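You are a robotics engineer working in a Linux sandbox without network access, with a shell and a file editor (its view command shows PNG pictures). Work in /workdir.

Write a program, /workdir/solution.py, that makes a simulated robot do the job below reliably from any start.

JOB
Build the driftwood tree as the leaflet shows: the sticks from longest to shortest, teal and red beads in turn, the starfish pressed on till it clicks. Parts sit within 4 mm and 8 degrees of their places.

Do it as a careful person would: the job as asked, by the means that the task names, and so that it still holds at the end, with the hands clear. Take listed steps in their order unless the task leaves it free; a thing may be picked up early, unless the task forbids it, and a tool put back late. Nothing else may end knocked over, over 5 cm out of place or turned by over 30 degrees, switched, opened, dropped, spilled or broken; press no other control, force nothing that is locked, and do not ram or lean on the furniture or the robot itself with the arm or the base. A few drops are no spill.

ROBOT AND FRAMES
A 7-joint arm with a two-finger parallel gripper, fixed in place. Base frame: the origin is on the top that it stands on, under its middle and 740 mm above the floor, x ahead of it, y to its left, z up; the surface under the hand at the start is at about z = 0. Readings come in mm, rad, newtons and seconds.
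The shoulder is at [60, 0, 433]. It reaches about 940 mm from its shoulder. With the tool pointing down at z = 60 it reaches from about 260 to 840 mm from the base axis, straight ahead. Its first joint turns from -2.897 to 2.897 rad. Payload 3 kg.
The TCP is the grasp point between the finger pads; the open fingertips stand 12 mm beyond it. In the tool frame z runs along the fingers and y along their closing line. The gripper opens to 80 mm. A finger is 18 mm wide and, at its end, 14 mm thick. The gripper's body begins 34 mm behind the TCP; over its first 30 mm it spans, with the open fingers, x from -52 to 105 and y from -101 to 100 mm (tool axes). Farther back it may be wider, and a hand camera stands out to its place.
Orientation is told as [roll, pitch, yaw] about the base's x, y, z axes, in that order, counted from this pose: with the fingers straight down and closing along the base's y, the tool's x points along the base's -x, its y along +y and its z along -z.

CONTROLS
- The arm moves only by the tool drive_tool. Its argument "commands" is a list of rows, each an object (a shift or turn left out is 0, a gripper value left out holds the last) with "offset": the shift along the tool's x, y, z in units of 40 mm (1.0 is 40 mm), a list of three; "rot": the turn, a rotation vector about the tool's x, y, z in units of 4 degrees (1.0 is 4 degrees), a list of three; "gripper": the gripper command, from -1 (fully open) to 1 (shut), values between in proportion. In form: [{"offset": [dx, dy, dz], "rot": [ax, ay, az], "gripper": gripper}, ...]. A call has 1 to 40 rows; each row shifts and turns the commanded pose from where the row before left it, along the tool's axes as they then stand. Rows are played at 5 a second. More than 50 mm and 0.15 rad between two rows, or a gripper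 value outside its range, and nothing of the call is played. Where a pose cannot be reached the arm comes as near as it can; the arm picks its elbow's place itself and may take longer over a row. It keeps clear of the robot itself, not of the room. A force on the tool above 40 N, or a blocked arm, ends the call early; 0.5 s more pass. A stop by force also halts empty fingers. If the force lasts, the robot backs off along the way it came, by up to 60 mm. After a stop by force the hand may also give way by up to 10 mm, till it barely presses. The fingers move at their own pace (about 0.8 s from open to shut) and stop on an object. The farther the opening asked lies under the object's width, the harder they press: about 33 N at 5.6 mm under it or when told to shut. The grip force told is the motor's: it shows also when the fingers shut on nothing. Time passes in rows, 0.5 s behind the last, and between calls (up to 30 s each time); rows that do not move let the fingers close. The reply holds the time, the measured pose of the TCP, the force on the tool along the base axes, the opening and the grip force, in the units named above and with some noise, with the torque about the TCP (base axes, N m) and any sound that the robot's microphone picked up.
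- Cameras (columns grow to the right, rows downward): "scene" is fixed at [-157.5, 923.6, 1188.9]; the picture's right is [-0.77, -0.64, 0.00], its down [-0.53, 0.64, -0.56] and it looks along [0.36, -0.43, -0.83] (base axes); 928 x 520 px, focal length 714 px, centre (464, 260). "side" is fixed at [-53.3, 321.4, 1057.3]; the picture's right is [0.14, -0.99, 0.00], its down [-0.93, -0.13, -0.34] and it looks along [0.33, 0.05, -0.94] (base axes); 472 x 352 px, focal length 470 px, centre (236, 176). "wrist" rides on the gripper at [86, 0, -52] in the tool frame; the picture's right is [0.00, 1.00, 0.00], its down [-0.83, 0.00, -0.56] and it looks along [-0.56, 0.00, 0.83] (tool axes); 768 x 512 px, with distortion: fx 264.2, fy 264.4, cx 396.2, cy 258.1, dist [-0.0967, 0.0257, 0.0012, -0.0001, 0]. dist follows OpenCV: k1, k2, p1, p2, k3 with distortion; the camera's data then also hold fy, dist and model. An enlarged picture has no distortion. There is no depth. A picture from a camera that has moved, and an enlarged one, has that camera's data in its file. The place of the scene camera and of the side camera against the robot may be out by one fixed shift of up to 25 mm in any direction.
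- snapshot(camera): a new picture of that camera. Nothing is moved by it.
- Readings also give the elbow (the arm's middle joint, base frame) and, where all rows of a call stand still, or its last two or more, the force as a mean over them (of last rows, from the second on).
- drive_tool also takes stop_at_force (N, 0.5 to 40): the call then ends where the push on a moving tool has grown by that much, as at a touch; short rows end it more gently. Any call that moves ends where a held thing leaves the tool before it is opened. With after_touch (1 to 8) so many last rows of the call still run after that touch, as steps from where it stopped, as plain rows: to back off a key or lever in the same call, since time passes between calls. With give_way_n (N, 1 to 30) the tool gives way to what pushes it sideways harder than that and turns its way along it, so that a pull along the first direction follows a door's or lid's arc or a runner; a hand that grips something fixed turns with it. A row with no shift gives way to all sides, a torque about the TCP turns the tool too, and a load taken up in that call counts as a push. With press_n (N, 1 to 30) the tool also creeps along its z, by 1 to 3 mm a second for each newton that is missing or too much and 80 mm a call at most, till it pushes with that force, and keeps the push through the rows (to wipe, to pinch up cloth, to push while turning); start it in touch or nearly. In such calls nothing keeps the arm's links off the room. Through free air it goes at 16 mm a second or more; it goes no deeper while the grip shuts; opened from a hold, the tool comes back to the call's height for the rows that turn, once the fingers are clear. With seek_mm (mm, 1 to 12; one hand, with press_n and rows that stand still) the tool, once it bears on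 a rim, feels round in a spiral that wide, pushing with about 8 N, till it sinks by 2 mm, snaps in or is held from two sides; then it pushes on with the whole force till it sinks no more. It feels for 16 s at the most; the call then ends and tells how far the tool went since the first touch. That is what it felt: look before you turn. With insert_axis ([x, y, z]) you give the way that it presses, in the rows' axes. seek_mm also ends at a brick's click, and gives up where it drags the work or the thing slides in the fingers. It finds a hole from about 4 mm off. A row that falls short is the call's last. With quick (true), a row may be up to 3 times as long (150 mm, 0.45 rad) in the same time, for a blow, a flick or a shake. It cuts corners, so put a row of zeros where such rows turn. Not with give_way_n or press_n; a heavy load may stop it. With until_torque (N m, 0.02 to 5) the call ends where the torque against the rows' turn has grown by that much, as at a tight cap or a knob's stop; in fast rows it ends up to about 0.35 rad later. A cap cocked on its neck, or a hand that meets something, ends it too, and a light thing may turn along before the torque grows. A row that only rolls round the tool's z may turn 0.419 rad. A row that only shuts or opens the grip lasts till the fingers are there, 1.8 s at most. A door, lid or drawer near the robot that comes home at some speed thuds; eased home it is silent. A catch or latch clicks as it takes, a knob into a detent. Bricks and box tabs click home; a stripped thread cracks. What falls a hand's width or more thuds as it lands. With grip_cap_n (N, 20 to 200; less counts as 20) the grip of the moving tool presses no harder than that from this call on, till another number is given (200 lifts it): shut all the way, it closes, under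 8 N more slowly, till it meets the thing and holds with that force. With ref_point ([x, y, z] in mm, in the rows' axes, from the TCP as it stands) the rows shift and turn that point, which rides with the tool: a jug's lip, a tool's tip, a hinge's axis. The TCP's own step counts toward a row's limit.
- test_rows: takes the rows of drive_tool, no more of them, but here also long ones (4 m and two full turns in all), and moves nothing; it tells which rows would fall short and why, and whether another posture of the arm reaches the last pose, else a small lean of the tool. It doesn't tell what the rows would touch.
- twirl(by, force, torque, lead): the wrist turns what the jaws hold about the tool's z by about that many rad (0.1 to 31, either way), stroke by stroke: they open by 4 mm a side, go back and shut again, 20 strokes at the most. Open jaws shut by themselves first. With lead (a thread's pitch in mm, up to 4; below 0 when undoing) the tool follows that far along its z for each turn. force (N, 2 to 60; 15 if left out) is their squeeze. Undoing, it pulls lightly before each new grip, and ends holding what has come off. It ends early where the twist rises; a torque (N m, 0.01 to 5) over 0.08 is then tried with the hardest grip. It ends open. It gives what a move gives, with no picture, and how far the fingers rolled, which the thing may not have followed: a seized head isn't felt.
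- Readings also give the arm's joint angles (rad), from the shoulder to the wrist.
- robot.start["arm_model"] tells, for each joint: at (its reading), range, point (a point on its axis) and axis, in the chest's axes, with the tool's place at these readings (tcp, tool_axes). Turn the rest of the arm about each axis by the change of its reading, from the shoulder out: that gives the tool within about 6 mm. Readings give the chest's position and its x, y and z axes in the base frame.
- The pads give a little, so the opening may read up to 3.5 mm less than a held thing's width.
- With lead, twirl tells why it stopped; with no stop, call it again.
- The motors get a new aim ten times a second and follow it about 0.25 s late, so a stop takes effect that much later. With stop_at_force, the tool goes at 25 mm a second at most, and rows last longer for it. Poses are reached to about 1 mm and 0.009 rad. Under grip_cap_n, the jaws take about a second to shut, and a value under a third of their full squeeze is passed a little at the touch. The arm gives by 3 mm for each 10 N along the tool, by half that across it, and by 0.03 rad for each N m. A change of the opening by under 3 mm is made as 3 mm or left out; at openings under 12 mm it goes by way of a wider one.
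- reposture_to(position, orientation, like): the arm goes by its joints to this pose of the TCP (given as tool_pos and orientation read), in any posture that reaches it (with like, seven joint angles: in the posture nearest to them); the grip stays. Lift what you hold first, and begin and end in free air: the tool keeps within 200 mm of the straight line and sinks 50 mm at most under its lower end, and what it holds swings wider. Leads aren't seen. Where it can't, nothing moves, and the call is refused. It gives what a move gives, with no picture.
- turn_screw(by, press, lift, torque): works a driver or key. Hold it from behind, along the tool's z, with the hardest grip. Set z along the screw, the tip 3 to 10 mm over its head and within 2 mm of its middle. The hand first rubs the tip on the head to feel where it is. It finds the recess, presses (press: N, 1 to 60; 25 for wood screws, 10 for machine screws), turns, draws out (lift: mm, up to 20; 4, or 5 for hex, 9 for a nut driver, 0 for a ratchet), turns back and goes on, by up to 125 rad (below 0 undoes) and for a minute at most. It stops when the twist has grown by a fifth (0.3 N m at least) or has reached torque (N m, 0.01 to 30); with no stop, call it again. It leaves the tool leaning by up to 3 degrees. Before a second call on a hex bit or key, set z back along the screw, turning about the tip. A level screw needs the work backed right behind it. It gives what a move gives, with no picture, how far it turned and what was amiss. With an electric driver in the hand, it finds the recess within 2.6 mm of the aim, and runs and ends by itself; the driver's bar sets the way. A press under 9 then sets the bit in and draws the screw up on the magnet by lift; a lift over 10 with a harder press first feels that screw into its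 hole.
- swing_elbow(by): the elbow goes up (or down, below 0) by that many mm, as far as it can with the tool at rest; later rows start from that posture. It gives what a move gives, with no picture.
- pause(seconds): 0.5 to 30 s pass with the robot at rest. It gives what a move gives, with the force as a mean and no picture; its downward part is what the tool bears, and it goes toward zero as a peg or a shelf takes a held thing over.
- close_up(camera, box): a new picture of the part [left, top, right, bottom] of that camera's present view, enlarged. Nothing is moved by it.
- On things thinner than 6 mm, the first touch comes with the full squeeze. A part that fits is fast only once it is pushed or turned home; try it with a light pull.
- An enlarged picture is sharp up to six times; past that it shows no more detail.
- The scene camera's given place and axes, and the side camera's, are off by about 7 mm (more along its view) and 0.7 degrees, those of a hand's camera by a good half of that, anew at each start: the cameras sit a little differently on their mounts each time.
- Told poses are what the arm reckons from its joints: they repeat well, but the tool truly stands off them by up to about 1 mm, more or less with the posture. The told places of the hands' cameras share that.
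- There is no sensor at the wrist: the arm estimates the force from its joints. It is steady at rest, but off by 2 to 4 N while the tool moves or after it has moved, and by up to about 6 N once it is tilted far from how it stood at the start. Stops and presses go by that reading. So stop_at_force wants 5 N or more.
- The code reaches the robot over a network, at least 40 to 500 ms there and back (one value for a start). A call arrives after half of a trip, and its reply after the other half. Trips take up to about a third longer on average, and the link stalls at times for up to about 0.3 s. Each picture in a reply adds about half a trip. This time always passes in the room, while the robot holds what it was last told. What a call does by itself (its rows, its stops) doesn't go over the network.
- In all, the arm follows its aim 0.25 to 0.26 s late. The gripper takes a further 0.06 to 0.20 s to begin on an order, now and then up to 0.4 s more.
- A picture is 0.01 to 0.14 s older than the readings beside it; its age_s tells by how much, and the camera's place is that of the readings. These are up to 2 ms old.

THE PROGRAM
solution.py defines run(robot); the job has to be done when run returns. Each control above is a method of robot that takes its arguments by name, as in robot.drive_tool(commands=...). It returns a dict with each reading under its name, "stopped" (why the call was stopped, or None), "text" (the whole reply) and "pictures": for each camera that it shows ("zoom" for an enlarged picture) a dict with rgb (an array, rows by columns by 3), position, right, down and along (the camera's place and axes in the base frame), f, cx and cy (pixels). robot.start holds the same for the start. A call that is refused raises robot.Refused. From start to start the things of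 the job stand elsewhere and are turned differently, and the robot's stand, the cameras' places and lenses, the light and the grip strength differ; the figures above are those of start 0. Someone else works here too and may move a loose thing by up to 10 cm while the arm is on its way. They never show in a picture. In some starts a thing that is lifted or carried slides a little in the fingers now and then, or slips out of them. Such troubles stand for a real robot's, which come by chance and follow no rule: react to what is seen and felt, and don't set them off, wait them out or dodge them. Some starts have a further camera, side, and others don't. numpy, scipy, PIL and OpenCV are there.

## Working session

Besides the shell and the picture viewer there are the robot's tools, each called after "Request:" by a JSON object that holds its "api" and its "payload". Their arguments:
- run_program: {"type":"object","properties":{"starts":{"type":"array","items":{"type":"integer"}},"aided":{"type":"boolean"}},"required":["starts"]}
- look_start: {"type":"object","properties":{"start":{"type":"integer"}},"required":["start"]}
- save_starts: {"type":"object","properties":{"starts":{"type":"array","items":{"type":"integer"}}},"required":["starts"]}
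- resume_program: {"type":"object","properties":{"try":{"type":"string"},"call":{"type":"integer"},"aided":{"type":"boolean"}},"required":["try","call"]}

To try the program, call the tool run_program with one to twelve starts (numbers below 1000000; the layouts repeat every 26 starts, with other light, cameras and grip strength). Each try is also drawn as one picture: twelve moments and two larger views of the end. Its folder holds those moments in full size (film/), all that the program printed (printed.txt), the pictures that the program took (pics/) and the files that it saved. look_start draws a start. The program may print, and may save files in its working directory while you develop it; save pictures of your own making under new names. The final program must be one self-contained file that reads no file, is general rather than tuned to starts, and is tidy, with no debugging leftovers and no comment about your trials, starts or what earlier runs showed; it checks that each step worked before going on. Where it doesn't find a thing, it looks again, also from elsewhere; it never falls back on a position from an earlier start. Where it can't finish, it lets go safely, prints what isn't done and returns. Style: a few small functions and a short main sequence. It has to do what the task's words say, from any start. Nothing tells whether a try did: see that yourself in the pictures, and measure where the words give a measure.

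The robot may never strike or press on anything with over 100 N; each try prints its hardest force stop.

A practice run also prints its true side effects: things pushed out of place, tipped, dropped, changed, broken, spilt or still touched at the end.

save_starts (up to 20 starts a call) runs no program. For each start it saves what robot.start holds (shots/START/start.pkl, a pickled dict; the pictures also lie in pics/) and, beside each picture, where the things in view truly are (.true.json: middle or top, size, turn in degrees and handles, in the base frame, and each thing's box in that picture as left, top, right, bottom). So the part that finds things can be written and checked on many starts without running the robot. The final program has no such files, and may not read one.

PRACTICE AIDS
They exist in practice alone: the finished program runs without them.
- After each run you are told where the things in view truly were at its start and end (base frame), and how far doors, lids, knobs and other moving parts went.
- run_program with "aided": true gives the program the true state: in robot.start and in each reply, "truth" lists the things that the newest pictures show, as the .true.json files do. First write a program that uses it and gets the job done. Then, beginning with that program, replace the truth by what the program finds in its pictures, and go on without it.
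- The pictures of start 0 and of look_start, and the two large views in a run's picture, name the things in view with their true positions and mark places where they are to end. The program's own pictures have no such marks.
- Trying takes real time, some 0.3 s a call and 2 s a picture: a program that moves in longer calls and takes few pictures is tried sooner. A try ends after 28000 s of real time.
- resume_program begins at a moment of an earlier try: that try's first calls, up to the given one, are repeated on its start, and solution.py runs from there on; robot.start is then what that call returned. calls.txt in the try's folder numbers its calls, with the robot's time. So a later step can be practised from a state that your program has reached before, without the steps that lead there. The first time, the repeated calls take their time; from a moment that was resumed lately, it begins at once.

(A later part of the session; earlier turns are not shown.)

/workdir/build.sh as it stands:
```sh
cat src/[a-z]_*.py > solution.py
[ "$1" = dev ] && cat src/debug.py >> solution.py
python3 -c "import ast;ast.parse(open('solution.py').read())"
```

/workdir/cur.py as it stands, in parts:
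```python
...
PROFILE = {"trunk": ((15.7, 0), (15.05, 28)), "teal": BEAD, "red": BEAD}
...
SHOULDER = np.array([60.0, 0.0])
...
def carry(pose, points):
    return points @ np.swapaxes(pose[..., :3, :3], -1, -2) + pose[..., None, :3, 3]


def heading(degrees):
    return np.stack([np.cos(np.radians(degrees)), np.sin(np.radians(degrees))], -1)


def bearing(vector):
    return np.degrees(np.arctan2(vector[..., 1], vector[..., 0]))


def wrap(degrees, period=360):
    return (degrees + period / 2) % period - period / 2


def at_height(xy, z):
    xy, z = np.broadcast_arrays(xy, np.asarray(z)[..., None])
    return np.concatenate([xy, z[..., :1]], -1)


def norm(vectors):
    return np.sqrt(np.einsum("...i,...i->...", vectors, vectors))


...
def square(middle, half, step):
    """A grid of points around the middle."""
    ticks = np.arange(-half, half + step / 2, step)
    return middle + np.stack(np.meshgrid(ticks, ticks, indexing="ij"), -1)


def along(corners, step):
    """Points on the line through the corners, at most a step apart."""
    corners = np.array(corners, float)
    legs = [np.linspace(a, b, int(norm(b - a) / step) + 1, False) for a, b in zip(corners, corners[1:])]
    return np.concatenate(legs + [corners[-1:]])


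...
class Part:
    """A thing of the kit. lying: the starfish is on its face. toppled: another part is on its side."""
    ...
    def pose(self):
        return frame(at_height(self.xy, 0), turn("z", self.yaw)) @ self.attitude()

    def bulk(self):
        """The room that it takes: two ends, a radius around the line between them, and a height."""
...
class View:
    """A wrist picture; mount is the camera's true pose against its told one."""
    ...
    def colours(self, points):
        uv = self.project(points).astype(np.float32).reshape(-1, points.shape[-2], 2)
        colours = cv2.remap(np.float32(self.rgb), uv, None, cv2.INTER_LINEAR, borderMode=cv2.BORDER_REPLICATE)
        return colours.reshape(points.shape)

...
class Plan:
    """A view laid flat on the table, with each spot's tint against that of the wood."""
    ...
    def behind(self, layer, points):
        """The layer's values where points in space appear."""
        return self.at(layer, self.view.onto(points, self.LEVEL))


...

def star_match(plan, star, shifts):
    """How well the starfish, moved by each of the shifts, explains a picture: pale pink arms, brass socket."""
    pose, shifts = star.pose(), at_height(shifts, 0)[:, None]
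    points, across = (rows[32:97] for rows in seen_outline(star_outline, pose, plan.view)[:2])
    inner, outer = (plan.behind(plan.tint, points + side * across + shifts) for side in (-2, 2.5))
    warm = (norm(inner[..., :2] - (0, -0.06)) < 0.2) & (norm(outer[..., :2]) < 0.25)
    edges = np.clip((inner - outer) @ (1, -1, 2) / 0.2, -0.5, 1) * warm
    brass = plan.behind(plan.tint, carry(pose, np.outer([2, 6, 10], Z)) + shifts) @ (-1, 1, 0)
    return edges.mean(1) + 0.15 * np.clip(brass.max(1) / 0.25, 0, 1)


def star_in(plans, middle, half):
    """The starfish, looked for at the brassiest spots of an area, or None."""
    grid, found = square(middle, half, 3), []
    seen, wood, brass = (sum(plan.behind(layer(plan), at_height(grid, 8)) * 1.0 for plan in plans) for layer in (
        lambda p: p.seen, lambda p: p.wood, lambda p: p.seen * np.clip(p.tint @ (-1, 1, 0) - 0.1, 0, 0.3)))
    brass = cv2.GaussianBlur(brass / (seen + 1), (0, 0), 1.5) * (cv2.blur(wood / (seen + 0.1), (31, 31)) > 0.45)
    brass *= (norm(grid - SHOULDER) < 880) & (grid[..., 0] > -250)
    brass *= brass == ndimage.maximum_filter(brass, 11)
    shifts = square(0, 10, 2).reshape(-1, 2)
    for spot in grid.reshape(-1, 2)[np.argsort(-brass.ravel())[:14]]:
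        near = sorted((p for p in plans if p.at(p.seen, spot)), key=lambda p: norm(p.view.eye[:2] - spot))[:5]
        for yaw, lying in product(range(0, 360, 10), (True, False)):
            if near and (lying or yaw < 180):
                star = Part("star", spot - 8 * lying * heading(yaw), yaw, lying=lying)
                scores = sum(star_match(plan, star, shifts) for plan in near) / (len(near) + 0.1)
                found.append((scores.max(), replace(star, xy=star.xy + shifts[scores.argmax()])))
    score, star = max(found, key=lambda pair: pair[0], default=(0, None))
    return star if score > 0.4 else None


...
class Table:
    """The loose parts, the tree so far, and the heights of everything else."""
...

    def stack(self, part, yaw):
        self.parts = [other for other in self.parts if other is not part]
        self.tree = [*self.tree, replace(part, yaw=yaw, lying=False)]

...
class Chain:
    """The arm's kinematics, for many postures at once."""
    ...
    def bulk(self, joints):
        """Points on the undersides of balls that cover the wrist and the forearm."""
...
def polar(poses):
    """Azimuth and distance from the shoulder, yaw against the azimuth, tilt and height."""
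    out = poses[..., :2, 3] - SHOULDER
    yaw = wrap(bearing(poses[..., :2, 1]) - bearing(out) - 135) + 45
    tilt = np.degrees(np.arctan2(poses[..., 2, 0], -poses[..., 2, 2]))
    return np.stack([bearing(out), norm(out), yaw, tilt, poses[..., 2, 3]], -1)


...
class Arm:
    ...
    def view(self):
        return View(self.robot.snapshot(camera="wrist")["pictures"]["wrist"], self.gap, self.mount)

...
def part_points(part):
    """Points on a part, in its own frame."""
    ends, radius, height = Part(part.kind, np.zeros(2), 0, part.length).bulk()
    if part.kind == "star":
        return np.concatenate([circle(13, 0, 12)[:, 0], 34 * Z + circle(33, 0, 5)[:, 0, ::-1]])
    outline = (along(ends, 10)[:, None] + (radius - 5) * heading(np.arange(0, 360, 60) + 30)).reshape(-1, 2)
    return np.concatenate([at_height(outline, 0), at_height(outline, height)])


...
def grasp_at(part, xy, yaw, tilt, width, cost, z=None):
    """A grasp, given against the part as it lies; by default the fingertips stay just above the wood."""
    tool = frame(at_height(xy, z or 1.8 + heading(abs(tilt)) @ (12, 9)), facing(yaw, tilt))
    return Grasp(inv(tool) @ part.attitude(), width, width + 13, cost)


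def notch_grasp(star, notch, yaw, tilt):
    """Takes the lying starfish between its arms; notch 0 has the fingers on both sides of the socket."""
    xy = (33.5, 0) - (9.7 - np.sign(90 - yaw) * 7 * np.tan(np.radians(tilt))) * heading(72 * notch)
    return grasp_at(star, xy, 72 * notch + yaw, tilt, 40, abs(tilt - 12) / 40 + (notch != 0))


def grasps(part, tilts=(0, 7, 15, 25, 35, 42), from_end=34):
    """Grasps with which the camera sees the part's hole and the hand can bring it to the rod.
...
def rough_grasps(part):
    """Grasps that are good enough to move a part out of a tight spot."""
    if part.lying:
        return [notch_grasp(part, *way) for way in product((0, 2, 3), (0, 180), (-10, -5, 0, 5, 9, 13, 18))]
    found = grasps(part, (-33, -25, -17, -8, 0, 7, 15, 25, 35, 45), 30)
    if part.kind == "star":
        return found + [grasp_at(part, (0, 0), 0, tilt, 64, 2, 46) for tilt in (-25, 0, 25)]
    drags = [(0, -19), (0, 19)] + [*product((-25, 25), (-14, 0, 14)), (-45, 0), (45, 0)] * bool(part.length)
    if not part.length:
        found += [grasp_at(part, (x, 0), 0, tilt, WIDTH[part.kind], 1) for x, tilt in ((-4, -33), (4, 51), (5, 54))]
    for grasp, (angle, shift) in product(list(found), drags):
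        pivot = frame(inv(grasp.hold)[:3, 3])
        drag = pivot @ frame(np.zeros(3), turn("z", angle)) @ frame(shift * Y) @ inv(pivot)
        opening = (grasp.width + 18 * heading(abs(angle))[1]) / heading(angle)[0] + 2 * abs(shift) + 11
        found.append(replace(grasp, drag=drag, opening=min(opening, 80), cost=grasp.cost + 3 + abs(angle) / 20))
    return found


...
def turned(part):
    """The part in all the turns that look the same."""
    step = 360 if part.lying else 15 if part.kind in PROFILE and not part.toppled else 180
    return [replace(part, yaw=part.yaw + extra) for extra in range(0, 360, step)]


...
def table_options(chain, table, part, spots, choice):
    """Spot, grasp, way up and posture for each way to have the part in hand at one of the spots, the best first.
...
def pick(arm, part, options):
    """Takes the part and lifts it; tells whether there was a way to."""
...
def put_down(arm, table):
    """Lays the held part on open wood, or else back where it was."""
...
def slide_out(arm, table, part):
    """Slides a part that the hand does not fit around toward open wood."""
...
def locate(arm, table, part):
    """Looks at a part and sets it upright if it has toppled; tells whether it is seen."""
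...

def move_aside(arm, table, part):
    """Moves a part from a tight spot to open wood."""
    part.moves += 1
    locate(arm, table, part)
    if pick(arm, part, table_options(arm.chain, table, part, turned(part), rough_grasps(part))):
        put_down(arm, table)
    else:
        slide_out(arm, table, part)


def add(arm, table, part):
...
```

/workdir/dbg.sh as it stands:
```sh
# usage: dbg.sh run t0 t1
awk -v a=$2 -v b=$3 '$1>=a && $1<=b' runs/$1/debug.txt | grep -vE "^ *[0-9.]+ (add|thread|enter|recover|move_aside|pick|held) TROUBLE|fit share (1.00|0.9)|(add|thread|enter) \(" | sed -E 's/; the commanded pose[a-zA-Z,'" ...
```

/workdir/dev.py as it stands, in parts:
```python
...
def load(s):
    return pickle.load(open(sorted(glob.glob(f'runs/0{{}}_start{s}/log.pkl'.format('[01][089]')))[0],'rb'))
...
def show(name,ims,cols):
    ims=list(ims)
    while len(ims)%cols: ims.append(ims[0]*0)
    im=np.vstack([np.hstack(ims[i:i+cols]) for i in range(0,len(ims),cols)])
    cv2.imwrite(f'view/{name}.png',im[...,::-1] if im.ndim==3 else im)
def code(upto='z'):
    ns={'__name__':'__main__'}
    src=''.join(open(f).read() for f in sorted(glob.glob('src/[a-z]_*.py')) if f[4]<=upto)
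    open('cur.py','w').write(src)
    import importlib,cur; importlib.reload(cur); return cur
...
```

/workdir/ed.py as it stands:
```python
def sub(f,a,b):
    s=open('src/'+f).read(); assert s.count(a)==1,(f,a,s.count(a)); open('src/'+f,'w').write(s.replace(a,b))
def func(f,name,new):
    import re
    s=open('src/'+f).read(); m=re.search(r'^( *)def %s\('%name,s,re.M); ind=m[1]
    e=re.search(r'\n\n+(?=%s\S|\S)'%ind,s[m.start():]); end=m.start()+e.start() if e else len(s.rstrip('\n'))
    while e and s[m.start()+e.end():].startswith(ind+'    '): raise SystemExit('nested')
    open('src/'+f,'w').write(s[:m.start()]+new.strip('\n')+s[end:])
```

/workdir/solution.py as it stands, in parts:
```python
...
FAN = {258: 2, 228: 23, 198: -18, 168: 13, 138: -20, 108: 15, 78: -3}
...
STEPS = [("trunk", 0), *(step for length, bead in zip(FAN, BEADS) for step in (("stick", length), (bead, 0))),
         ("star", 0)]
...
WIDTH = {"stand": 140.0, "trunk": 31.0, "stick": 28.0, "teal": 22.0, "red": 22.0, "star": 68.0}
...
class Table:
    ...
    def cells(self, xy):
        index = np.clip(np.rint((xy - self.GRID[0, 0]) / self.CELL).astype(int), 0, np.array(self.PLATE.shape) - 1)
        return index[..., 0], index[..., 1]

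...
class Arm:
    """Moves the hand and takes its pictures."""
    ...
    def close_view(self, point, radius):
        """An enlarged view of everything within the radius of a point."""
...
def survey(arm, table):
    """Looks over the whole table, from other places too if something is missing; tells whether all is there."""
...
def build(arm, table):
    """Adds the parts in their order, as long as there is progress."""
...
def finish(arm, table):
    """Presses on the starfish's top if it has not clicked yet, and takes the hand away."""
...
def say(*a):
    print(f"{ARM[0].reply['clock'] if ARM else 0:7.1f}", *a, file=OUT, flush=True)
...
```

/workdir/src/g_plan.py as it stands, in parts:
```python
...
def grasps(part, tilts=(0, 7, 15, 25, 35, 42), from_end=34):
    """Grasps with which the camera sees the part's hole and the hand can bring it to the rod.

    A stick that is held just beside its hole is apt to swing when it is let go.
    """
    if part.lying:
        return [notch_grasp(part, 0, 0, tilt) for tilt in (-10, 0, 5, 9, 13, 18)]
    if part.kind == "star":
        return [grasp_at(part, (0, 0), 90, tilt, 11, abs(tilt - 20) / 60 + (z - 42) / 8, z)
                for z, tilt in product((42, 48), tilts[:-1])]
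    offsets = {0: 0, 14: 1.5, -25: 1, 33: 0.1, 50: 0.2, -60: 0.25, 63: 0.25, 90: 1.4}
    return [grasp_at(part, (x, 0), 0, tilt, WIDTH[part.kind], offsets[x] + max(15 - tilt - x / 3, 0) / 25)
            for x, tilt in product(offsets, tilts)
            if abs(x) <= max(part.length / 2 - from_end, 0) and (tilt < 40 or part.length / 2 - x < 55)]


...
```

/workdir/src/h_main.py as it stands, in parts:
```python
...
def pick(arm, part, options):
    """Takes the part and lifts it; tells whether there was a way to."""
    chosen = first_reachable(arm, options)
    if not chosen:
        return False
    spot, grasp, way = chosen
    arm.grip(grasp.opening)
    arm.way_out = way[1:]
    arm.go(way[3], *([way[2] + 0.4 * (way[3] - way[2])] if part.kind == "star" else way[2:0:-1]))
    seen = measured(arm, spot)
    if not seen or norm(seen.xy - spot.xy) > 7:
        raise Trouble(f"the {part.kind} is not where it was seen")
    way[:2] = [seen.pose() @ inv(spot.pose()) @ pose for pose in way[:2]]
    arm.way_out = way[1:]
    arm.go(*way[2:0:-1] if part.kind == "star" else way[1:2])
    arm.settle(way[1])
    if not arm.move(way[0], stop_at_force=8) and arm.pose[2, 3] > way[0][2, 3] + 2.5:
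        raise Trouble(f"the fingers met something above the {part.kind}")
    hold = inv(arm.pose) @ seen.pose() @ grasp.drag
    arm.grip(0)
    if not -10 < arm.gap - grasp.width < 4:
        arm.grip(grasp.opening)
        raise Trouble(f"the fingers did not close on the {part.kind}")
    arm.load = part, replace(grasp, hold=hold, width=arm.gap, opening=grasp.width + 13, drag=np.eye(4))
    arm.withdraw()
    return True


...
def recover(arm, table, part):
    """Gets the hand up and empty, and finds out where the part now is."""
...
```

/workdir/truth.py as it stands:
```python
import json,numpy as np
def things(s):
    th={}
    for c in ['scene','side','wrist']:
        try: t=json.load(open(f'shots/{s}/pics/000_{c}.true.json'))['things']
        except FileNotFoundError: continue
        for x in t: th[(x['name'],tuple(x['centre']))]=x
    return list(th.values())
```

```bash
cd /workdir && cat > t15.py <<'EOF'
import dev,lg,numpy as np,pickle
C=dev.code(); from cur import *
S=pickle.load(open('starset.pkl','rb'))
def V(p,gap,mount):
    p=dict(p); p['rgb']=cv2.imdecode(p['rgb'],1); return View(p,gap,mount)
ims=[]
for run,kind,st,views in S:
    if kind!='look': continue
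    star=Part(**st); plan=Plan(V(*views[0])); pose=star.pose()
    b=plan.behind(plan.tint,carry(pose,np.outer([2,6,10],Z)))
    arms=plan.behind(plan.tint,carry(pose,34*Z+at_height(15*heading(np.arange(0,360,72)),0)[:,::-1]))
    sh=square(0,10,2).reshape(-1,2); sc=star_match(plan,star,sh)
    print(run,star.lying,np.round(np.float32(b[:,:2]),2).tolist(),np.round(np.median(np.float32(arms),0),2),round(sc.max(),2),sh[sc.argmax()])
    g=at_height(square(star.bulk()[0].mean(0),60,.5),8); ims.append(np.uint8(np.clip(plan.view.colours(g)*1.3,0,255)))
dev.show('a',ims,6)
EOF
python3 - < t15.py
```

```text
020_start1 True [[0.05000000074505806, 0.46000000834465027], [-0.12999999523162842, 0.09000000357627869], [-0.14000000059604645, 0.18000000715255737]] [0.04 0.06 0.07] 0.79 [0. 0.]
020_start13 True [[-0.1599999964237213, -0.10000000149011612], [-0.10000000149011612, 0.33000001311302185], [-0.11999999731779099, 0.15000000596046448]] [0.03 0.   0.08] 0.96 [-2.  0.]
020_start17 True [[-0.0, 0.3199999928474426], [-0.10000000149011612, 0.27000001072883606], [-0.11999999731779099, 0.20000000298023224]] [0.04 0.04 0.07] 0.96 [0. 2.]
020_start21 True [[-0.09000000357627869, 0.11999999731779099], [-0.09000000357627869, 0.49000000953674316], [-0.07000000029802322, 0.1599999964237213]] [ 0.04 -0.03  0.1 ] 0.82 [2. 0.]
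020_start25 False [[0.009999999776482582, 0.029999999329447746], [0.009999999776482582, 0.029999999329447746], [0.03999999910593033, 0.019999999552965164]] [0.03 0.   0.19] 0.84 [-2.  2.]
020_start3 True [[-0.05000000074505806, 0.1599999964237213], [-0.11999999731779099, 0.18000000715255737], [-0.14000000059604645, 0.25]] [0.05 0.08 0.05] 0.94 [ 0. -2.]
020_start6 True [[-0.09000000357627869, 0.4000000059604645], [-0.12999999523162842, 0.18000000715255737], [-0.12999999523162842, 0.1599999964237213]] [0.03 0.   0.07] 1.02 [2. 0.]
020_start9 True [[0.03999999910593033, 0.30000001192092896], [-0.10999999940395355, 0.09000000357627869], [-0.14000000059604645, 0.25]] [ 0.02 -0.01  0.05] 0.99 [0. 2.]
023_start10 True [[-0.12999999523162842, 0.15000000596046448], [-0.11999999731779099, 0.15000000596046448], [-0.15000000596046448, 0.18000000715255737]] [0.07 0.02 0.06] 0.97 [2. 0.]
023_start39 True [[-0.12999999523162842, 0.1599999964237213], [-0.15000000596046448, 0.20999999344348907], [-0.14000000059604645, 0.20999999344348907]] [0.06 0.04 0.06] 0.95 [2. 0.]
023_start43 True [[-0.10000000149011612, 0.1899999976158142], [-0.12999999523162842, 0.12999999523162842], [-0.12999999523162842, 0.14000000059604645]] [ 0.04 -0.    0.09] 1.03 [0. 2.]
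023_start51 False [[0.009999999776482582, -0.05999999865889549], [0.009999999776482582, -0.05999999865889549], [0.009999999776482582, -0.05999999865889549]] [ 0.   -0.1   0.26] 0.9 [0. 0.]
024_start12 True [[-0.029999999329447746, 0.36000001430511475], [-0.14000000059604645, 0.11999999731779099], [-0.14000000059604645, 0.20000000298023224]] [0.05 0.08 0.07] 0.92 [ 0. -2.]
024_start15 False [[-0.019999999552965164, -0.03999999910593033], [-0.019999999552965164, -0.03999999910593033], [-0.0, -0.05999999865889549]] [-0.06 -0.11  0.19] 0.92 [0. 0.]
024_start16 True [[-0.11999999731779099, 0.07000000029802322], [-0.10999999940395355, 0.14000000059604645], [-0.11999999731779099, 0.17000000178813934]] [0.06 0.03 0.08] 0.99 [0. 2.]
024_start77 False [[-0.019999999552965164, -0.05999999865889549], [-0.019999999552965164, -0.05999999865889549], [0.009999999776482582, -0.029999999329447746]] [ 0.01 -0.06  0.25] 0.87 [-2.  0.]
032_start26 True [[0.07000000029802322, 0.38999998569488525], [-0.09000000357627869, 0.11999999731779099], [-0.14000000059604645, 0.20999999344348907]] [0.02 0.03 0.02] 1.0 [2. 0.]
032_start28 True [[-0.10999999940395355, 0.05999999865889549], [-0.11999999731779099, 0.1899999976158142], [-0.12999999523162842, 0.14000000059604645]] [ 0.03 -0.02  0.03] 0.92 [2. 0.]
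032_start30 True [[0.25999999046325684, 0.9200000166893005], [0.029999999329447746, 0.4099999964237213], [-0.10999999940395355, 0.2199999988079071]] [-0.   -0.02  0.07] 0.93 [ 2. -2.]
032_start31 False [[0.019999999552965164, 0.1599999964237213], [0.019999999552965164, 0.1599999964237213], [0.019999999552965164, 0.1599999964237213]] [ 0.04  0.09 -0.03] 0.75 [-4.  4.]
032_start33 True [[0.25999999046325684, 0.8600000143051147], [0.18000000715255737, 0.6000000238418579], [-0.019999999552965164, 0.25]] [-0.03 -0.03  0.06] 0.99 [4. 4.]
032_start40 True [[-0.09000000357627869, 0.15000000596046448], [-0.10999999940395355, 0.25], [-0.12999999523162842, 0.20000000298023224]] [0.07 0.07 0.07] 0.96 [-2.  0.]
032_start31b True [[0.12999999523162842, 0.7200000286102295], [-0.11999999731779099, 0.10000000149011612], [-0.11999999731779099, 0.2199999988079071]] [0.05 0.06 0.08] 0.91 [0. 0.]
032_start31b True [[0.05000000074505806, 0.5400000214576721], [-0.10000000149011612, 0.15000000596046448], [-0.10999999940395355, 0.1899999976158142]] [0.04 0.06 0.09] 0.96 [0. 0.]
```

View /workdir/view/a.png

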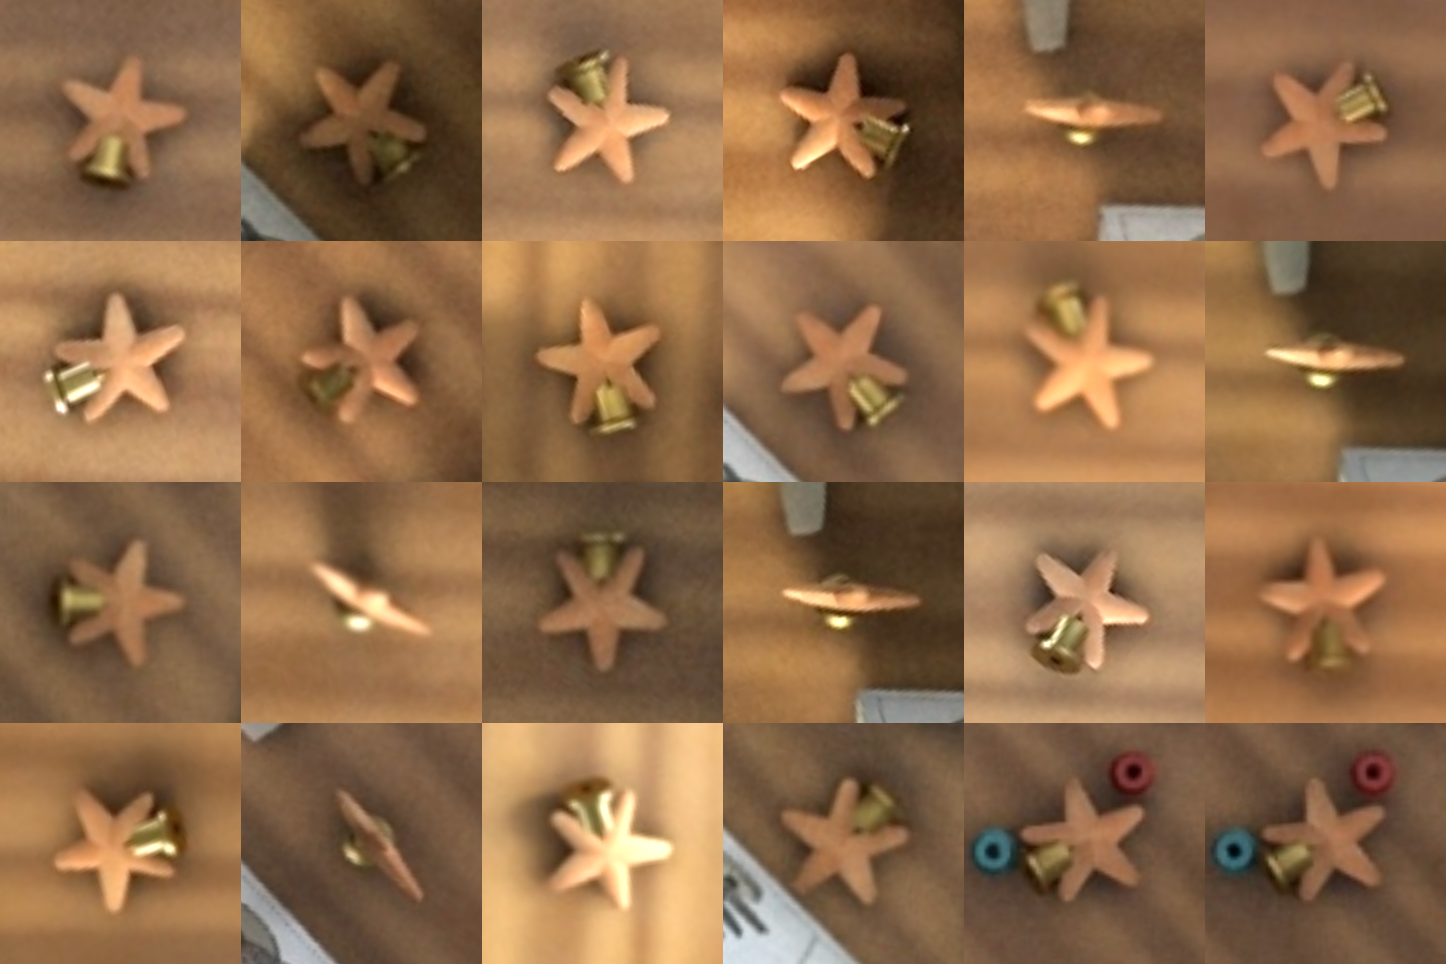

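```bash
cd /workdir && cp -r src src_v5 && python3 - <<'EOF'
from ed import *
sub('d_fit.py','''def star_match(''','''def brassiness(tints):
    return tints @ (-1, 1, 0) * (tints[..., 1] > -0.05)


def star_match(''')
sub('d_fit.py','''brass = plan.behind(plan.tint, carry(pose, np.outer([2, 6, 10], Z)) + shifts) @ (-1, 1, 0)''','''brass = brassiness(plan.behind(plan.tint, carry(pose, np.outer([2, 6, 10], Z)) + shifts))''')
sub('d_fit.py','''np.clip(p.tint @ (-1, 1, 0) - 0.1, 0, 0.3)''','''np.clip(brassiness(p.tint) - 0.1, 0, 0.3)''')
func('g_plan.py','notch_grasp','''
def notch_grasp(star, notch, yaw, tilt):
    """Takes the lying starfish between its arms; notch 0 has the fingers on both sides of the socket."""
    xy = (33.5, 0) - (9.7 - np.sign(90 - yaw) * 7 * np.tan(np.radians(tilt))) * heading(72 * notch)
    askew = tilt - 9 * heading(72 * notch + yaw)[0]
    return grasp_at(star, xy, 72 * notch + yaw, tilt, 40, (askew / 9) ** 2 + 2 * (notch != 0))
''')
sub('g_plan.py','''product((0, 2, 3), (0, 180), (-10, -5, 0, 5, 9, 13, 18))]''','''product((0, 2, 3), (0, 180), (-14, -9, -5, 0, 5, 9, 13, 18))]''')
sub('g_plan.py','''    if part.kind == "star":
        return found + [grasp_at(part, (0, 0), 0, tilt, 64, 2, 46) for tilt in (-25, 0, 25)]
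    drags = [(0, -19), (0, 19)] + [*product((-25, 25), (-14, 0, 14)), (-45, 0), (45, 0)] * bool(part.length)
    if not part.length:
''','''    drags = [(0, -19), (0, 19)] + [*product((-25, 25), (-14, 0, 14)), (-45, 0), (45, 0)] * bool(part.length)
    if part.kind == "star":
        drags = [(angle, 0) for angle in (-65, -50, -30, 30, 50, 65)]
    if part.kind in PROFILE:
''')
sub('e_table.py','''    def stack(self''','''    def neighbours(self, part):
        """The loose parts that lie right beside a part, the nearest first."""
        def gap(other):
            (ends, radius, _), (other_ends, other_radius, _) = part.bulk(), other.bulk()
            return norm(along(ends, 5)[:, None] - along(other_ends, 5)).min() - radius - other_radius
        return sorted((other for other in self.parts if other is not part and gap(other) < 35), key=gap)

    def stack(self''')
func('h_main.py','move_aside','''
def move_aside(arm, table, part):
    """Moves a part from a tight spot to open wood, or else a neighbour that hems it in."""
    part.moves += 1
    for loose in part, *table.neighbours(part):
        locate(arm, table, loose)
        if pick(arm, loose, table_options(arm.chain, table, loose, turned(loose), rough_grasps(loose))):
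            return put_down(arm, table)
    slide_out(arm, table, part)
''')
EOF
cat > t16.py <<'EOF'
import dev,lg,numpy as np,pickle,time
C=dev.code(); from cur import *
cv2.setNumThreads(1)
S=pickle.load(open('starset.pkl','rb'))
def V(p,gap,mount):
    p=dict(p); p['rgb']=cv2.imdecode(p['rgb'],1); return View(p,gap,mount)
for run,kind,st,views in S[::-1]:
    star=Part(**st); plans=[Plan(V(*v)) for v in views]
    f=star_in(plans,star.xy,150) if kind=='look' else star_in(plans,SHOULDER,880)
    print(run,kind,star.lying,f and (f.lying==star.lying,round(float(norm(f.xy-star.xy)),1),round(wrap(f.yaw-star.yaw,360 if star.lying else 180))),flush=True)
EOF
(python3 - < t16.py > /tmp/t16.out 2>&1 &) ; sleep 5; cat > t13.py <<'EOF'
import dev,lg,numpy as np,sys,time
from cur import *
L=lg.log('032_start31')
chain=Chain(L['start'])
parts,stand,cl=L['tables'][0]
table=Table(); table.parts,table.stand,table.clutter=[Part(**p) for p in parts],Part(**stand),np.float32(cl); table.proven[:]=1
star=[p for p in table.parts if p.kind=='star'][0]; star.xy,star.yaw=np.array([446.2,-162.2]),-53; print(star)
t=time.time()
for s,g,w,j in islice(table_options(chain,table,star,turned(star),rough_grasps(star)),8):
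    print(np.round(polar(w[0])[2:]),np.round(w[2][:3,3]-w[0][:3,3]),round(g.cost,1),round(g.opening),round(bearing(g.drag[:2,0])))
print(time.time()-t)
EOF
python3 - < t13.py
```

```text
Part(kind='star', xy=array([ 446.2, -162.2]), yaw=-53, length=0, lying=False, toppled=False, failures=0, moves=0)
[190.   7.  42.] [ 0.  0. 51.] 5.7 50 -50
[110.  35.  42.] [ 0.  0. 51.] 5.8 50 50
[10. -8. 42.] [ 0.  0. 51.] 6.0 50 -50
[10.  7. 42.] [ 0.  0. 51.] 5.7 50 -50
[110.  15.  42.] [ 0.  0. 51.] 5.6 50 50
[110.  25.  42.] [ 0.  0. 51.] 5.6 50 50
[-5. 15. 42.] [ 0.  0. 51.] 6.3 76 -65
[10.  0. 42.] [ 0.  0. 51.] 5.8 50 -50
0.7150936126708984
```

```bash
cd /workdir && python3 - <<'EOF'
from ed import *
sub('g_plan.py','''    if part.kind == "star":
        drags = [(angle, 0) for angle in (-65, -50, -30, 30, 50, 65)]
    if part.kind in PROFILE:
        found += [grasp_at(part, (x, 0), 0, tilt, WIDTH[part.kind], 1) for x, tilt in ((-4, -33), (4, 51), (5, 54))]
    for grasp, (angle, shift) in product(list(found), drags):
''','''    if part.kind in PROFILE:
        found += [grasp_at(part, (x, 0), 0, tilt, WIDTH[part.kind], 1) for x, tilt in ((-4, -33), (4, 51), (5, 54))]
    pairs = product(list(found), drags)
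    if part.kind == "star":
        pairs = product(grasps(part, (-17, -8, 0, 8, 17, 25)), product((-65, -50, -30, 30, 50, 65), [0]))
    for grasp, (angle, shift) in pairs:
''')
sub('g_plan.py','''for z, tilt in product((42, 48), tilts[:-1])]''','''for z, tilt in product((42, 48), tilts) if tilt < 40]''')
sub('g_plan.py','(-17, -8, 0, 8, 17, 25)), product','(-17, -8, 0, 8, 17)), product')
sub('h_main.py','norm(seen.xy - spot.xy) > 7:','norm(seen.xy - spot.xy) > 7 + min(part.failures, 4):')
EOF
cat > src/x_base.txt <<'EOF'

def resumed(robot, run, n, direction, k=0):
    L = pickle.load(open(f"/workdir/runs/{run}/log.pkl", "rb"))
    class R:
        start = {**L["start"], **robot.start, **robot.snapshot(camera="wrist")}
        def __getattr__(self, n): return getattr(robot, n)
    R.start["arm_model"] = L["start"]["arm_model"]
    arm, table = Arm(R()), Table()
    arm.mount = L["views"][-1][2]
    parts, stand, cl = L["tables"][k]
    table.parts, table.stand, table.clutter = [Part(**p) for p in parts], Part(**stand), np.float32(cl)
    corners = np.stack(table.cells(np.array([p["xy"] for p in L["tables"][0][0]]))[::-1], 1); cv2.fillConvexPoly(table.proven, cv2.convexHull(np.int32(corners)), 1)
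    table.direction = direction
    table.tree = [Part(k, table.stand.xy, table.direction + FAN.get(l, 0), l) for k, l in STEPS[:n]]
    return arm, table
EOF
cat > src/x_star.txt <<'EOF'

def _run(robot):
    arm, table = resumed(robot, "032_start31", 1, 120)
    table.parts = [p for p in table.parts if p.kind != "trunk"]
    next(p for p in table.parts if p.length == 78).xy = np.array([532., 76])
    star = next(p for p in table.parts if p.kind == "star")
    def attempt(f):
        try: f()
        except Trouble as e:
            say("T", e); recover(arm, table, star)
    attempt(lambda: move_aside(arm, table, star))
    def forced(choice):
        locate(arm, table, star)
        if pick(arm, star, table_options(arm.chain, table, star, turned(star), choice())):
            say("GAP", arm.gap); put_down(arm, table)
    for a in (65, -50, -65):
        attempt(lambda: forced(lambda: [g for g in rough_grasps(star) if abs(bearing(g.drag[:2, 0]) - a) < 3]))
    locate(arm, table, star)
EOF
sh build.sh dev; cat src/x_base.txt src/x_star.txt >> solution.py; grep -E " 2(7[0-9]|8[0-9]|9[0-2])\.[0-9]" runs/032_start31/calls.txt; grep -E " (33[0-9]|38[0-9])\.[0-9]" runs/032_start31/calls.txt; grep best_dir runs/032_start31/debug.txt; sleep 400; cat /tmp/t16.out
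```

```text
100 274.1 s drive_tool
101 290.1 s drive_tool
102 291.6 s reposture_to
103 292.1 s snapshot
120 332.2 s drive_tool
121 332.7 s snapshot
140 382.7 s drive_tool
141 385.4 s drive_tool
142 385.9 s snapshot
  106.2 best_direction () -> 120 [15.5s, view 13]
032_start31b survey True (True, 1.5, -1)
032_start31b survey True (True, 1.5, -1)
032_start31b survey True (True, 1.5, -1)
032_start31b survey True (True, 1.5, -1)
032_start31b look True (True, 1.0, -1)
032_start31b look True (True, 2.0, -1)
032_start40 look True (True, 2.3, 4)
032_start40 survey True (True, 2.7, 4)
032_start33 look True (True, 2.5, 2)
032_start33 survey True (True, 4.0, 2)
032_start31 look False (True, 5.8, 3)
032_start31 survey False (True, 5.3, 3)
032_start30 look True (True, 2.5, 3)
032_start30 survey True (True, 3.9, 3)
032_start28 look True (True, 2.5, 4)
032_start28 survey True (True, 3.8, 4)
032_start26 look True (True, 1.9, -1)
032_start26 survey True (True, 2.8, -1)
024_start77 look False (True, 1.0, 4)
024_start77 survey False (True, 0.9, 4)
024_start16 look True (True, 1.0, -2)
024_start16 survey True (True, 2.3, -2)
024_start15 look False (True, 1.0, 0)
024_start15 survey False (True, 2.7, 0)
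024_start12 look True (True, 2.2, 0)
024_start12 survey True (True, 1.3, 0)
023_start51 look False (True, 1.0, 4)
023_start51 survey False (True, 0.5, 4)
023_start43 look True (True, 3.3, -3)
023_start43 survey True (True, 3.6, -3)
023_start39 look True (True, 3.2, -1)
023_start39 survey True (True, 1.1, -1)
```

Request:
{"api": "resume_program", "payload": {"try": "032_start31", "call": 102, "aided": true}}

```text
start 31: the program ran to its end; ended at 553 s after 95 calls; force stops 0; side effects: none; picture: runs/033_start31/film.png
truly, at the start (base frame, mm): stone tree stand middle [367.0, 182.0, 137.0], turned -56.0 degrees; trunk piece middle [410.0, 41.0, 14.0], turned 108.0 degrees; driftwood stick middle [626.0, 174.0, 8.0], turned -43.0 degrees; teal bead middle [376.0, -49.0, 7.0], turned 164.0 degrees; driftwood stick middle [308.0, -142.0, 8.0], turned -41.0 degrees; red bead middle [294.0, 43.0, 7.0], turned -106.0 degrees; driftwood stick middle [669.0, 355.0, 8.0], turned -65.0 degrees; teal bead middle [241.0, -288.0, 7.0], turned 56.0 degrees; driftwood stick middle [561.0, -2.0, 8.0], turned -174.0 degrees; red bead middle [340.0, 19.0, 7.0], turned -5.0 degrees; driftwood stick middle [362.0, -357.0, 8.0], turned 27.0 degrees; teal bead middle [503.0, 206.0, 7.0], turned -146.0 degrees; driftwood stick middle [756.0, 135.0, 8.0], turned -28.0 degrees; red bead middle [596.0, 124.0, 7.0], turned -166.0 degrees; driftwood stick middle [193.0, -136.0, 8.0], turned 43.0 degrees; teal bead middle [276.0, -29.0, 7.0], turned 119.0 degrees
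truly, at the end (base frame, mm): stone tree stand middle [367.0, 182.0, 137.0], turned -56.0 degrees; trunk piece middle [367.0, 182.0, 49.0], turned -162.0 degrees; driftwood stick middle [626.0, 174.0, 8.0], turned -43.0 degrees; teal bead middle [376.0, -49.0, 7.0], turned 164.0 degrees; driftwood stick middle [308.0, -142.0, 8.0], turned -41.0 degrees; red bead middle [294.0, 43.0, 7.0], turned -106.0 degrees; driftwood stick middle [669.0, 355.0, 8.0], turned -65.0 degrees; teal bead middle [241.0, -288.0, 7.0], turned 56.0 degrees; driftwood stick middle [561.0, -2.0, 8.0], turned -174.0 degrees; red bead middle [340.0, 19.0, 7.0], turned -5.0 degrees; driftwood stick middle [362.0, -357.0, 8.0], turned 27.0 degrees; teal bead middle [503.0, 206.0, 7.0], turned -146.0 degrees; driftwood stick middle [756.0, 135.0, 8.0], turned -28.0 degrees; red bead middle [596.0, 124.0, 7.0], turned -166.0 degrees; driftwood stick middle [532.0, 77.0, 8.0], turned 11.0 degrees; teal bead middle [276.0, -29.0, 7.0], turned 119.0 degrees
on rod 1 top [35.0, 63.0] fan errors [] tilt 0
```

```bash
cd /workdir && sh dbg.sh 033_start31 0 2000 200 | grep -vE "fit share|star_in|touch_down"; tail -18 /tmp/t16.out
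```

```text
  293.6 look_at (<star [ 441. -159.] 130>) -> True [v 0]
  300.8 first_reachable () -> (<star [ 441. -159.] 310>, <grasp at [ 0.  0. 42.] rv [ 13.3  13.3 -89.3] w 11.0>, (<pose [ 441. -159.   42.] [113.  17.]>)) [v 0]
  305.0 measured <star [ 440.3 -158.3] -53> [v 1]
  319.7 pick True [v 1]
  322.8    reply stopped in row 10: the held thing left the tool[476.0, -120.2, 364.9] [-1.2, -0.6, 0.2] 0.0 []
  322.8 first_reachable TROUBLE the arm was stopped: stopped in row 10: the held thing left the tool
  322.8 put_down TROUBLE the arm was stopped: stopped in row 10: the held thing left the tool
  322.8 T the arm was stopped: stopped in row 10: the held thing left the tool
  330.1 look_at (<star [ 476.5 -120.4] 130>) -> False [v 2]
  434.9 stock True <stand [367.5 180.9] 0> <stick258 [624.8 172.8] -42> <teal [275.1 -29.3] 0> <stick228 [ 306.9 -143. ] -42> <red [292.9  42.1] 0> <stick198 [668.6 355. ] -62> <teal [374.9 -49.9] 0> 
  434.9 survey () -> True [v 16]
  434.9 recover (<star [ 476.5 -120.4] 130>) -> None [v 16]
  471.1 look_at (<star [ 476.5 -120.4] 130>) -> False [v 17]
  480.5 first_reachable () -> (<star [ 476.5 -120.4] 130>, <grasp at [ 0.  0. 42.] rv [ 13.3  13.3 -89.3] w 11.0>, (<pose [ 476.5 -120.4   42. ] [-59.  17.]>)) [v 17]
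  485.1 measured None [v 18]
  485.1 T the star is not where it was seen
  490.9 recover (<star [ 476.5 -120.4] 130>) -> None [v 18]
  492.8 look_at (<star [ 476.5 -120.4] 130>) -> False [v 19]
  508.9 first_reachable () -> (<star [ 476.5 -120.4] 130>, <grasp at [ 0.  0. 42.] rv [  6.3   6.3 -89.8] w 11.0>, (<pose [ 476.5 -120.4   42. ] [186.   8.]>)) [v 19]
  513.3 measured None [v 20]
  513.3 T the star is not where it was seen
  518.8 recover (<star [ 476.5 -120.4] 130>) -> None [v 20]
  525.0 look_at (<star [ 476.5 -120.4] 130>) -> False [v 21]
  533.6 first_reachable () -> (<star [ 476.5 -120.4] 310>, <grasp at [ 0.  0. 42.] rv [ 13.3  13.3 -89.3] w 11.0>, (<pose [ 476.5 -120.4   42. ] [-9. 17.]>)) [v 21]
  538.0 measured None [v 22]
  538.0 T the star is not where it was seen
  543.7 recover (<star [ 476.5 -120.4] 130>) -> None [v 22]
  547.8 look_at (<star [ 476.5 -120.4] 130>) -> False [v 23]
023_start10 look True (True, 2.5, -3)
023_start10 survey True (True, 2.3, -3)
020_start9 look True (True, 2.3, -4)
020_start9 survey True (True, 2.3, -4)
020_start6 look True (True, 2.0, -4)
020_start6 survey True (True, 1.9, -4)
020_start3 look True (True, 4.5, 4)
020_start3 survey True (True, 3.5, 4)
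020_start25 look False (True, 2.8, 4)
020_start25 survey False (True, 2.5, 4)
020_start21 look True (True, 3.2, -4)
020_start21 survey True (True, 3.0, -4)
020_start17 look True (True, 4.3, -5)
020_start17 survey True (True, 3.7, -5)
020_start13 look True (True, 2.2, -1)
020_start13 survey True (True, 0.9, -1)
020_start1 look True (True, 0.4, 0)
020_start1 survey True (True, 0.5, 0)
```

```bash
cd /workdir && grep -m1 -E "^ *434.9 stock" runs/033_start31/debug.txt | grep -oE "<star[^>]*>"; grep -E " 19[0-9]\.[0-9]" runs/024_start15/calls.txt; cat > src/x_star.txt <<'EOF'

def _run(robot):
    arm, table = resumed(robot, "024_start15", 1, 132)
    table.parts = [p for p in table.parts if p.kind != "trunk"]
    S = lambda: next(p for p in table.parts if p.kind == "star")
    def attempt(f):
        try: f()
        except Trouble as e:
            say("T", e); recover(arm, table, S())
    def forced(choice):
        star = S()
        locate(arm, table, star)
        if pick(arm, star, table_options(arm.chain, table, star, turned(star), choice(star))):
            say("GAP", arm.gap); arm.close_view(arm.pose[:3, 3], 45); put_down(arm, table)
    for a in (50, 65, -50, -65, 30):
        attempt(lambda: forced(lambda star: [g for g in rough_grasps(star) if abs(bearing(g.drag[:2, 0]) - a) < 3]))
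    locate(arm, table, S())
EOF
sh build.sh dev; cat src/x_base.txt src/x_star.txt >> solution.py
```

```text
<star [ 321.5 -502.7] 160 lying>
75 190.4 s drive_tool
76 191.5 s reposture_to
77 191.8 s snapshot
78 198.7 s drive_tool
```

Request:
{"api": "resume_program", "payload": {"try": "024_start15", "call": 76, "aided": true}}

```text
start 15: the program ran to its end; ended at 454 s after 131 calls; force stops 0; side effects: none; picture: runs/034_start15/film.png
truly, at the start (base frame, mm): stone tree stand middle [317.0, 348.0, 137.0], turned -90.0 degrees; trunk piece middle [582.0, 164.0, 14.0], turned -161.0 degrees; driftwood stick middle [172.0, 569.0, 8.0], turned -1.0 degrees; teal bead middle [323.0, 210.0, 7.0], turned -58.0 degrees; driftwood stick middle [245.0, 125.0, 8.0], turned 9.0 degrees; red bead middle [457.0, 46.0, 7.0], turned 180.0 degrees; driftwood stick middle [343.0, 752.0, 8.0], turned -17.0 degrees; teal bead middle [202.0, 354.0, 7.0], turned 139.0 degrees; driftwood stick middle [319.0, 470.0, 8.0], turned -2.0 degrees; red bead middle [409.0, 184.0, 7.0], turned 38.0 degrees; driftwood stick middle [391.0, -75.0, 8.0], turned -41.0 degrees; teal bead middle [290.0, 251.0, 7.0], turned 0.0 degrees; driftwood stick middle [373.0, 608.0, 8.0], turned -15.0 degrees; red bead middle [156.0, 315.0, 7.0], turned 41.0 degrees; driftwood stick middle [264.0, -9.0, 8.0], turned -31.0 degrees; teal bead middle [548.0, 101.0, 7.0], turned -66.0 degrees
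truly, at the end (base frame, mm): stone tree stand middle [317.0, 348.0, 137.0], turned -90.0 degrees; trunk piece middle [318.0, 347.0, 49.0], turned -113.0 degrees; driftwood stick middle [172.0, 569.0, 8.0], turned -1.0 degrees; teal bead middle [323.0, 210.0, 7.0], turned -58.0 degrees; driftwood stick middle [245.0, 125.0, 8.0], turned 9.0 degrees; red bead middle [457.0, 46.0, 7.0], turned 180.0 degrees; driftwood stick middle [343.0, 752.0, 8.0], turned -17.0 degrees; teal bead middle [202.0, 354.0, 7.0], turned 139.0 degrees; driftwood stick middle [319.0, 470.0, 8.0], turned -2.0 degrees; red bead middle [409.0, 184.0, 7.0], turned 38.0 degrees; driftwood stick middle [391.0, -75.0, 8.0], turned -41.0 degrees; teal bead middle [290.0, 251.0, 7.0], turned 0.0 degrees; driftwood stick middle [373.0, 608.0, 8.0], turned -15.0 degrees; red bead middle [156.0, 315.0, 7.0], turned 41.0 degrees; driftwood stick middle [264.0, -9.0, 8.0], turned -31.0 degrees; teal bead middle [548.0, 101.0, 7.0], turned -66.0 degrees
on rod 1 top [35.0, 63.0] fan errors [] tilt 0
```

```bash
cd /workdir && sh dbg.sh 034_start15 0 2000 200 | grep -vE "fit share|star_in|touch"
```

```text
  196.3 look_at (<star [473. 152.] 150>) -> True [v 0]
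  202.2 first_reachable () -> (<star [473. 152.] 330>, <grasp at [ 0.  0. 42.] rv [ 13.3  13.3 -89.3] w 11.0>, (<pose [473. 152.  42.] [90. 17.]>)) [v 0]
  205.9 measured <star [473.1 153.1] -30> [v 1]
  220.0 pick True [v 1]
  220.0 GAP 11.0
  228.1 first_reachable () -> (<star [140. 470.] -10>, <grasp at [ 0.2  0.2 41.7] rv [ 13.5  13.2 -89.1] w 11.0>, (<pose [140.3 470.1  41.7] [-0. 17.]>)) [v 2]
  240.4 put_down () -> None [v 2]
  245.4 look_at (<star [139. 470.] 170>) -> True [v 3]
  252.0 first_reachable () -> (<star [139. 470.] 350>, <grasp at [ 0.  0. 42.] rv [ 13.3  13.3 -89.3] w 11.0>, (<pose [139. 470.  42.] [65. 17.]>)) [v 3]
  256.1 measured <star [140.3 470.2] -8> [v 4]
  270.3 pick True [v 4]
  270.3 GAP 10.6
  279.5 first_reachable () -> (<star [536. -48.] -96>, <grasp at [ 0.2 -0.5 42.8] rv [ 13.4  13.4 -89. ] w 10.6>, (<pose [535.5 -48.1  42.8] [-0. 17.]>)) [v 5]
  292.2 put_down () -> None [v 5]
  297.3 look_at (<star [539. -47.] 80>) -> True [v 6]
  308.2 first_reachable () -> (<star [539. -47.] 260>, <grasp at [ 0.  0. 42.] rv [ 13.3  13.3 -89.3] w 11.0>, (<pose [539. -47.  42.] [-54.  17.]>)) [v 6]
  312.1 measured <star [536.  -48.2] -99> [v 7]
  326.1 pick True [v 7]
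  326.1 GAP 11.0
  335.4 first_reachable () -> (<star [140. 470.] -10>, <grasp at [ 0.1 -0.3 41.4] rv [ 13.4  13.3 -89.1] w 11.0>, (<pose [140.  469.7  41.4] [-0. 17.]>)) [v 8]
  348.2 put_down () -> None [v 8]
  353.6 look_at (<star [139. 472.] 170>) -> True [v 9]
  362.2 first_reachable () -> (<star [139. 472.] 350>, <grasp at [ 0.  0. 42.] rv [ 13.3  13.3 -89.3] w 11.0>, (<pose [139. 472.  42.] [-65.  17.]>)) [v 9]
  366.3 measured <star [140.5 472.1] -12> [v 10]
  380.3 pick True [v 10]
  380.3 GAP 11.0
  385.3 first_reachable () -> (<star [140. 470.] -10>, <grasp at [ 0.4 -0.2 42.3] rv [ 13.1  12.9 -89.1] w 11.0>, (<pose [140.3 469.7  42.3] [-0. 17.]>)) [v 11]
  397.5 put_down () -> None [v 11]
  402.5 look_at (<star [139. 473.] 170>) -> True [v 12]
  410.7 first_reachable () -> (<star [139. 473.] 350>, <grasp at [ 0.  0. 42.] rv [ 13.3  13.3 -89.3] w 11.0>, (<pose [139. 473.  42.] [29. 17.]>)) [v 12]
  414.4 measured <star [139.3 471.5] -10> [v 13]
  427.1 pick True [v 13]
  427.1 GAP 10.6
  431.0 first_reachable () -> (<star [140. 470.] -10>, <grasp at [ 0.7  0.5 42.7] rv [ 13.5  13.  -89.3] w 10.6>, (<pose [140.8 470.4  42.7] [ 0. 17.]>)) [v 14]
  444.2 put_down () -> None [v 14]
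  449.2 look_at (<star [139. 468.] 170>) -> True [v 15]
```

```bash
cd /workdir && cat > src/x_go.txt <<'EOF'

def _run(robot):
    arm, table = resumed(robot, "032_start31", 1, 120)
    survey(arm, table)
    build(arm, table)
    finish(arm, table)
    print(len(table.tree), table.clicked)
EOF
sh build.sh dev; cat src/x_base.txt src/x_go.txt >> solution.py
```

```text
(no output)
```

Request:
{"api": "resume_program", "payload": {"try": "032_start31", "call": 141, "aided": true}}

```text
start 31: the program ran to its end; ended at 1913 s after 705 calls; force stops 0; side effects: none; picture: runs/035_start31/film.png
truly, at the start (base frame, mm): stone tree stand middle [367.0, 182.0, 137.0], turned -56.0 degrees; trunk piece middle [410.0, 41.0, 14.0], turned 108.0 degrees; driftwood stick middle [626.0, 174.0, 8.0], turned -43.0 degrees; teal bead middle [376.0, -49.0, 7.0], turned 164.0 degrees; driftwood stick middle [308.0, -142.0, 8.0], turned -41.0 degrees; red bead middle [294.0, 43.0, 7.0], turned -106.0 degrees; driftwood stick middle [669.0, 355.0, 8.0], turned -65.0 degrees; teal bead middle [241.0, -288.0, 7.0], turned 56.0 degrees; driftwood stick middle [561.0, -2.0, 8.0], turned -174.0 degrees; red bead middle [340.0, 19.0, 7.0], turned -5.0 degrees; driftwood stick middle [362.0, -357.0, 8.0], turned 27.0 degrees; teal bead middle [503.0, 206.0, 7.0], turned -146.0 degrees; driftwood stick middle [756.0, 135.0, 8.0], turned -28.0 degrees; red bead middle [596.0, 124.0, 7.0], turned -166.0 degrees; driftwood stick middle [193.0, -136.0, 8.0], turned 43.0 degrees; teal bead middle [276.0, -29.0, 7.0], turned 119.0 degrees
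truly, at the end (base frame, mm): stone tree stand middle [367.0, 182.0, 137.0], turned -56.0 degrees; trunk piece middle [367.0, 182.0, 49.0], turned -162.0 degrees; driftwood stick middle [367.0, 181.0, 70.0], turned -59.0 degrees; teal bead middle [367.0, 182.0, 140.0], turned -37.0 degrees; driftwood stick middle [368.0, 183.0, 98.0], turned -36.0 degrees; red bead middle [367.0, 181.0, 112.0], turned 10.0 degrees; driftwood stick middle [368.0, 182.0, 126.0], turned 101.0 degrees; teal bead middle [367.0, 182.0, 195.0], turned 144.0 degrees; driftwood stick middle [368.0, 182.0, 154.0], turned -45.0 degrees; red bead middle [369.0, 182.0, 168.0], turned 98.0 degrees; driftwood stick middle [367.0, 181.0, 182.0], turned -82.0 degrees; teal bead middle [368.0, 183.0, 84.0], turned -128.0 degrees; driftwood stick middle [367.0, 182.0, 209.0], turned 138.0 degrees; red bead middle [368.0, 181.0, 223.0], turned -152.0 degrees; driftwood stick middle [367.0, 183.0, 237.0], turned 113.0 degrees; teal bead middle [367.0, 181.0, 251.0], turned 168.0 degrees
Trying again: the teal is not where it was seen.
Trying again: the star has slipped.
Trying again: the arm was stopped: stopped in row 4: the held thing left the tool; the commanded pose is now the measured one.
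Trying again: the arm was stopped: stopped in row 10: the held thing left the tool; the commanded pose is now the measured one.
16 True
on rod 15 top [245.0, 258.0] fan errors [-1  1 -1  2 -2  3 -4] tilt 0
```

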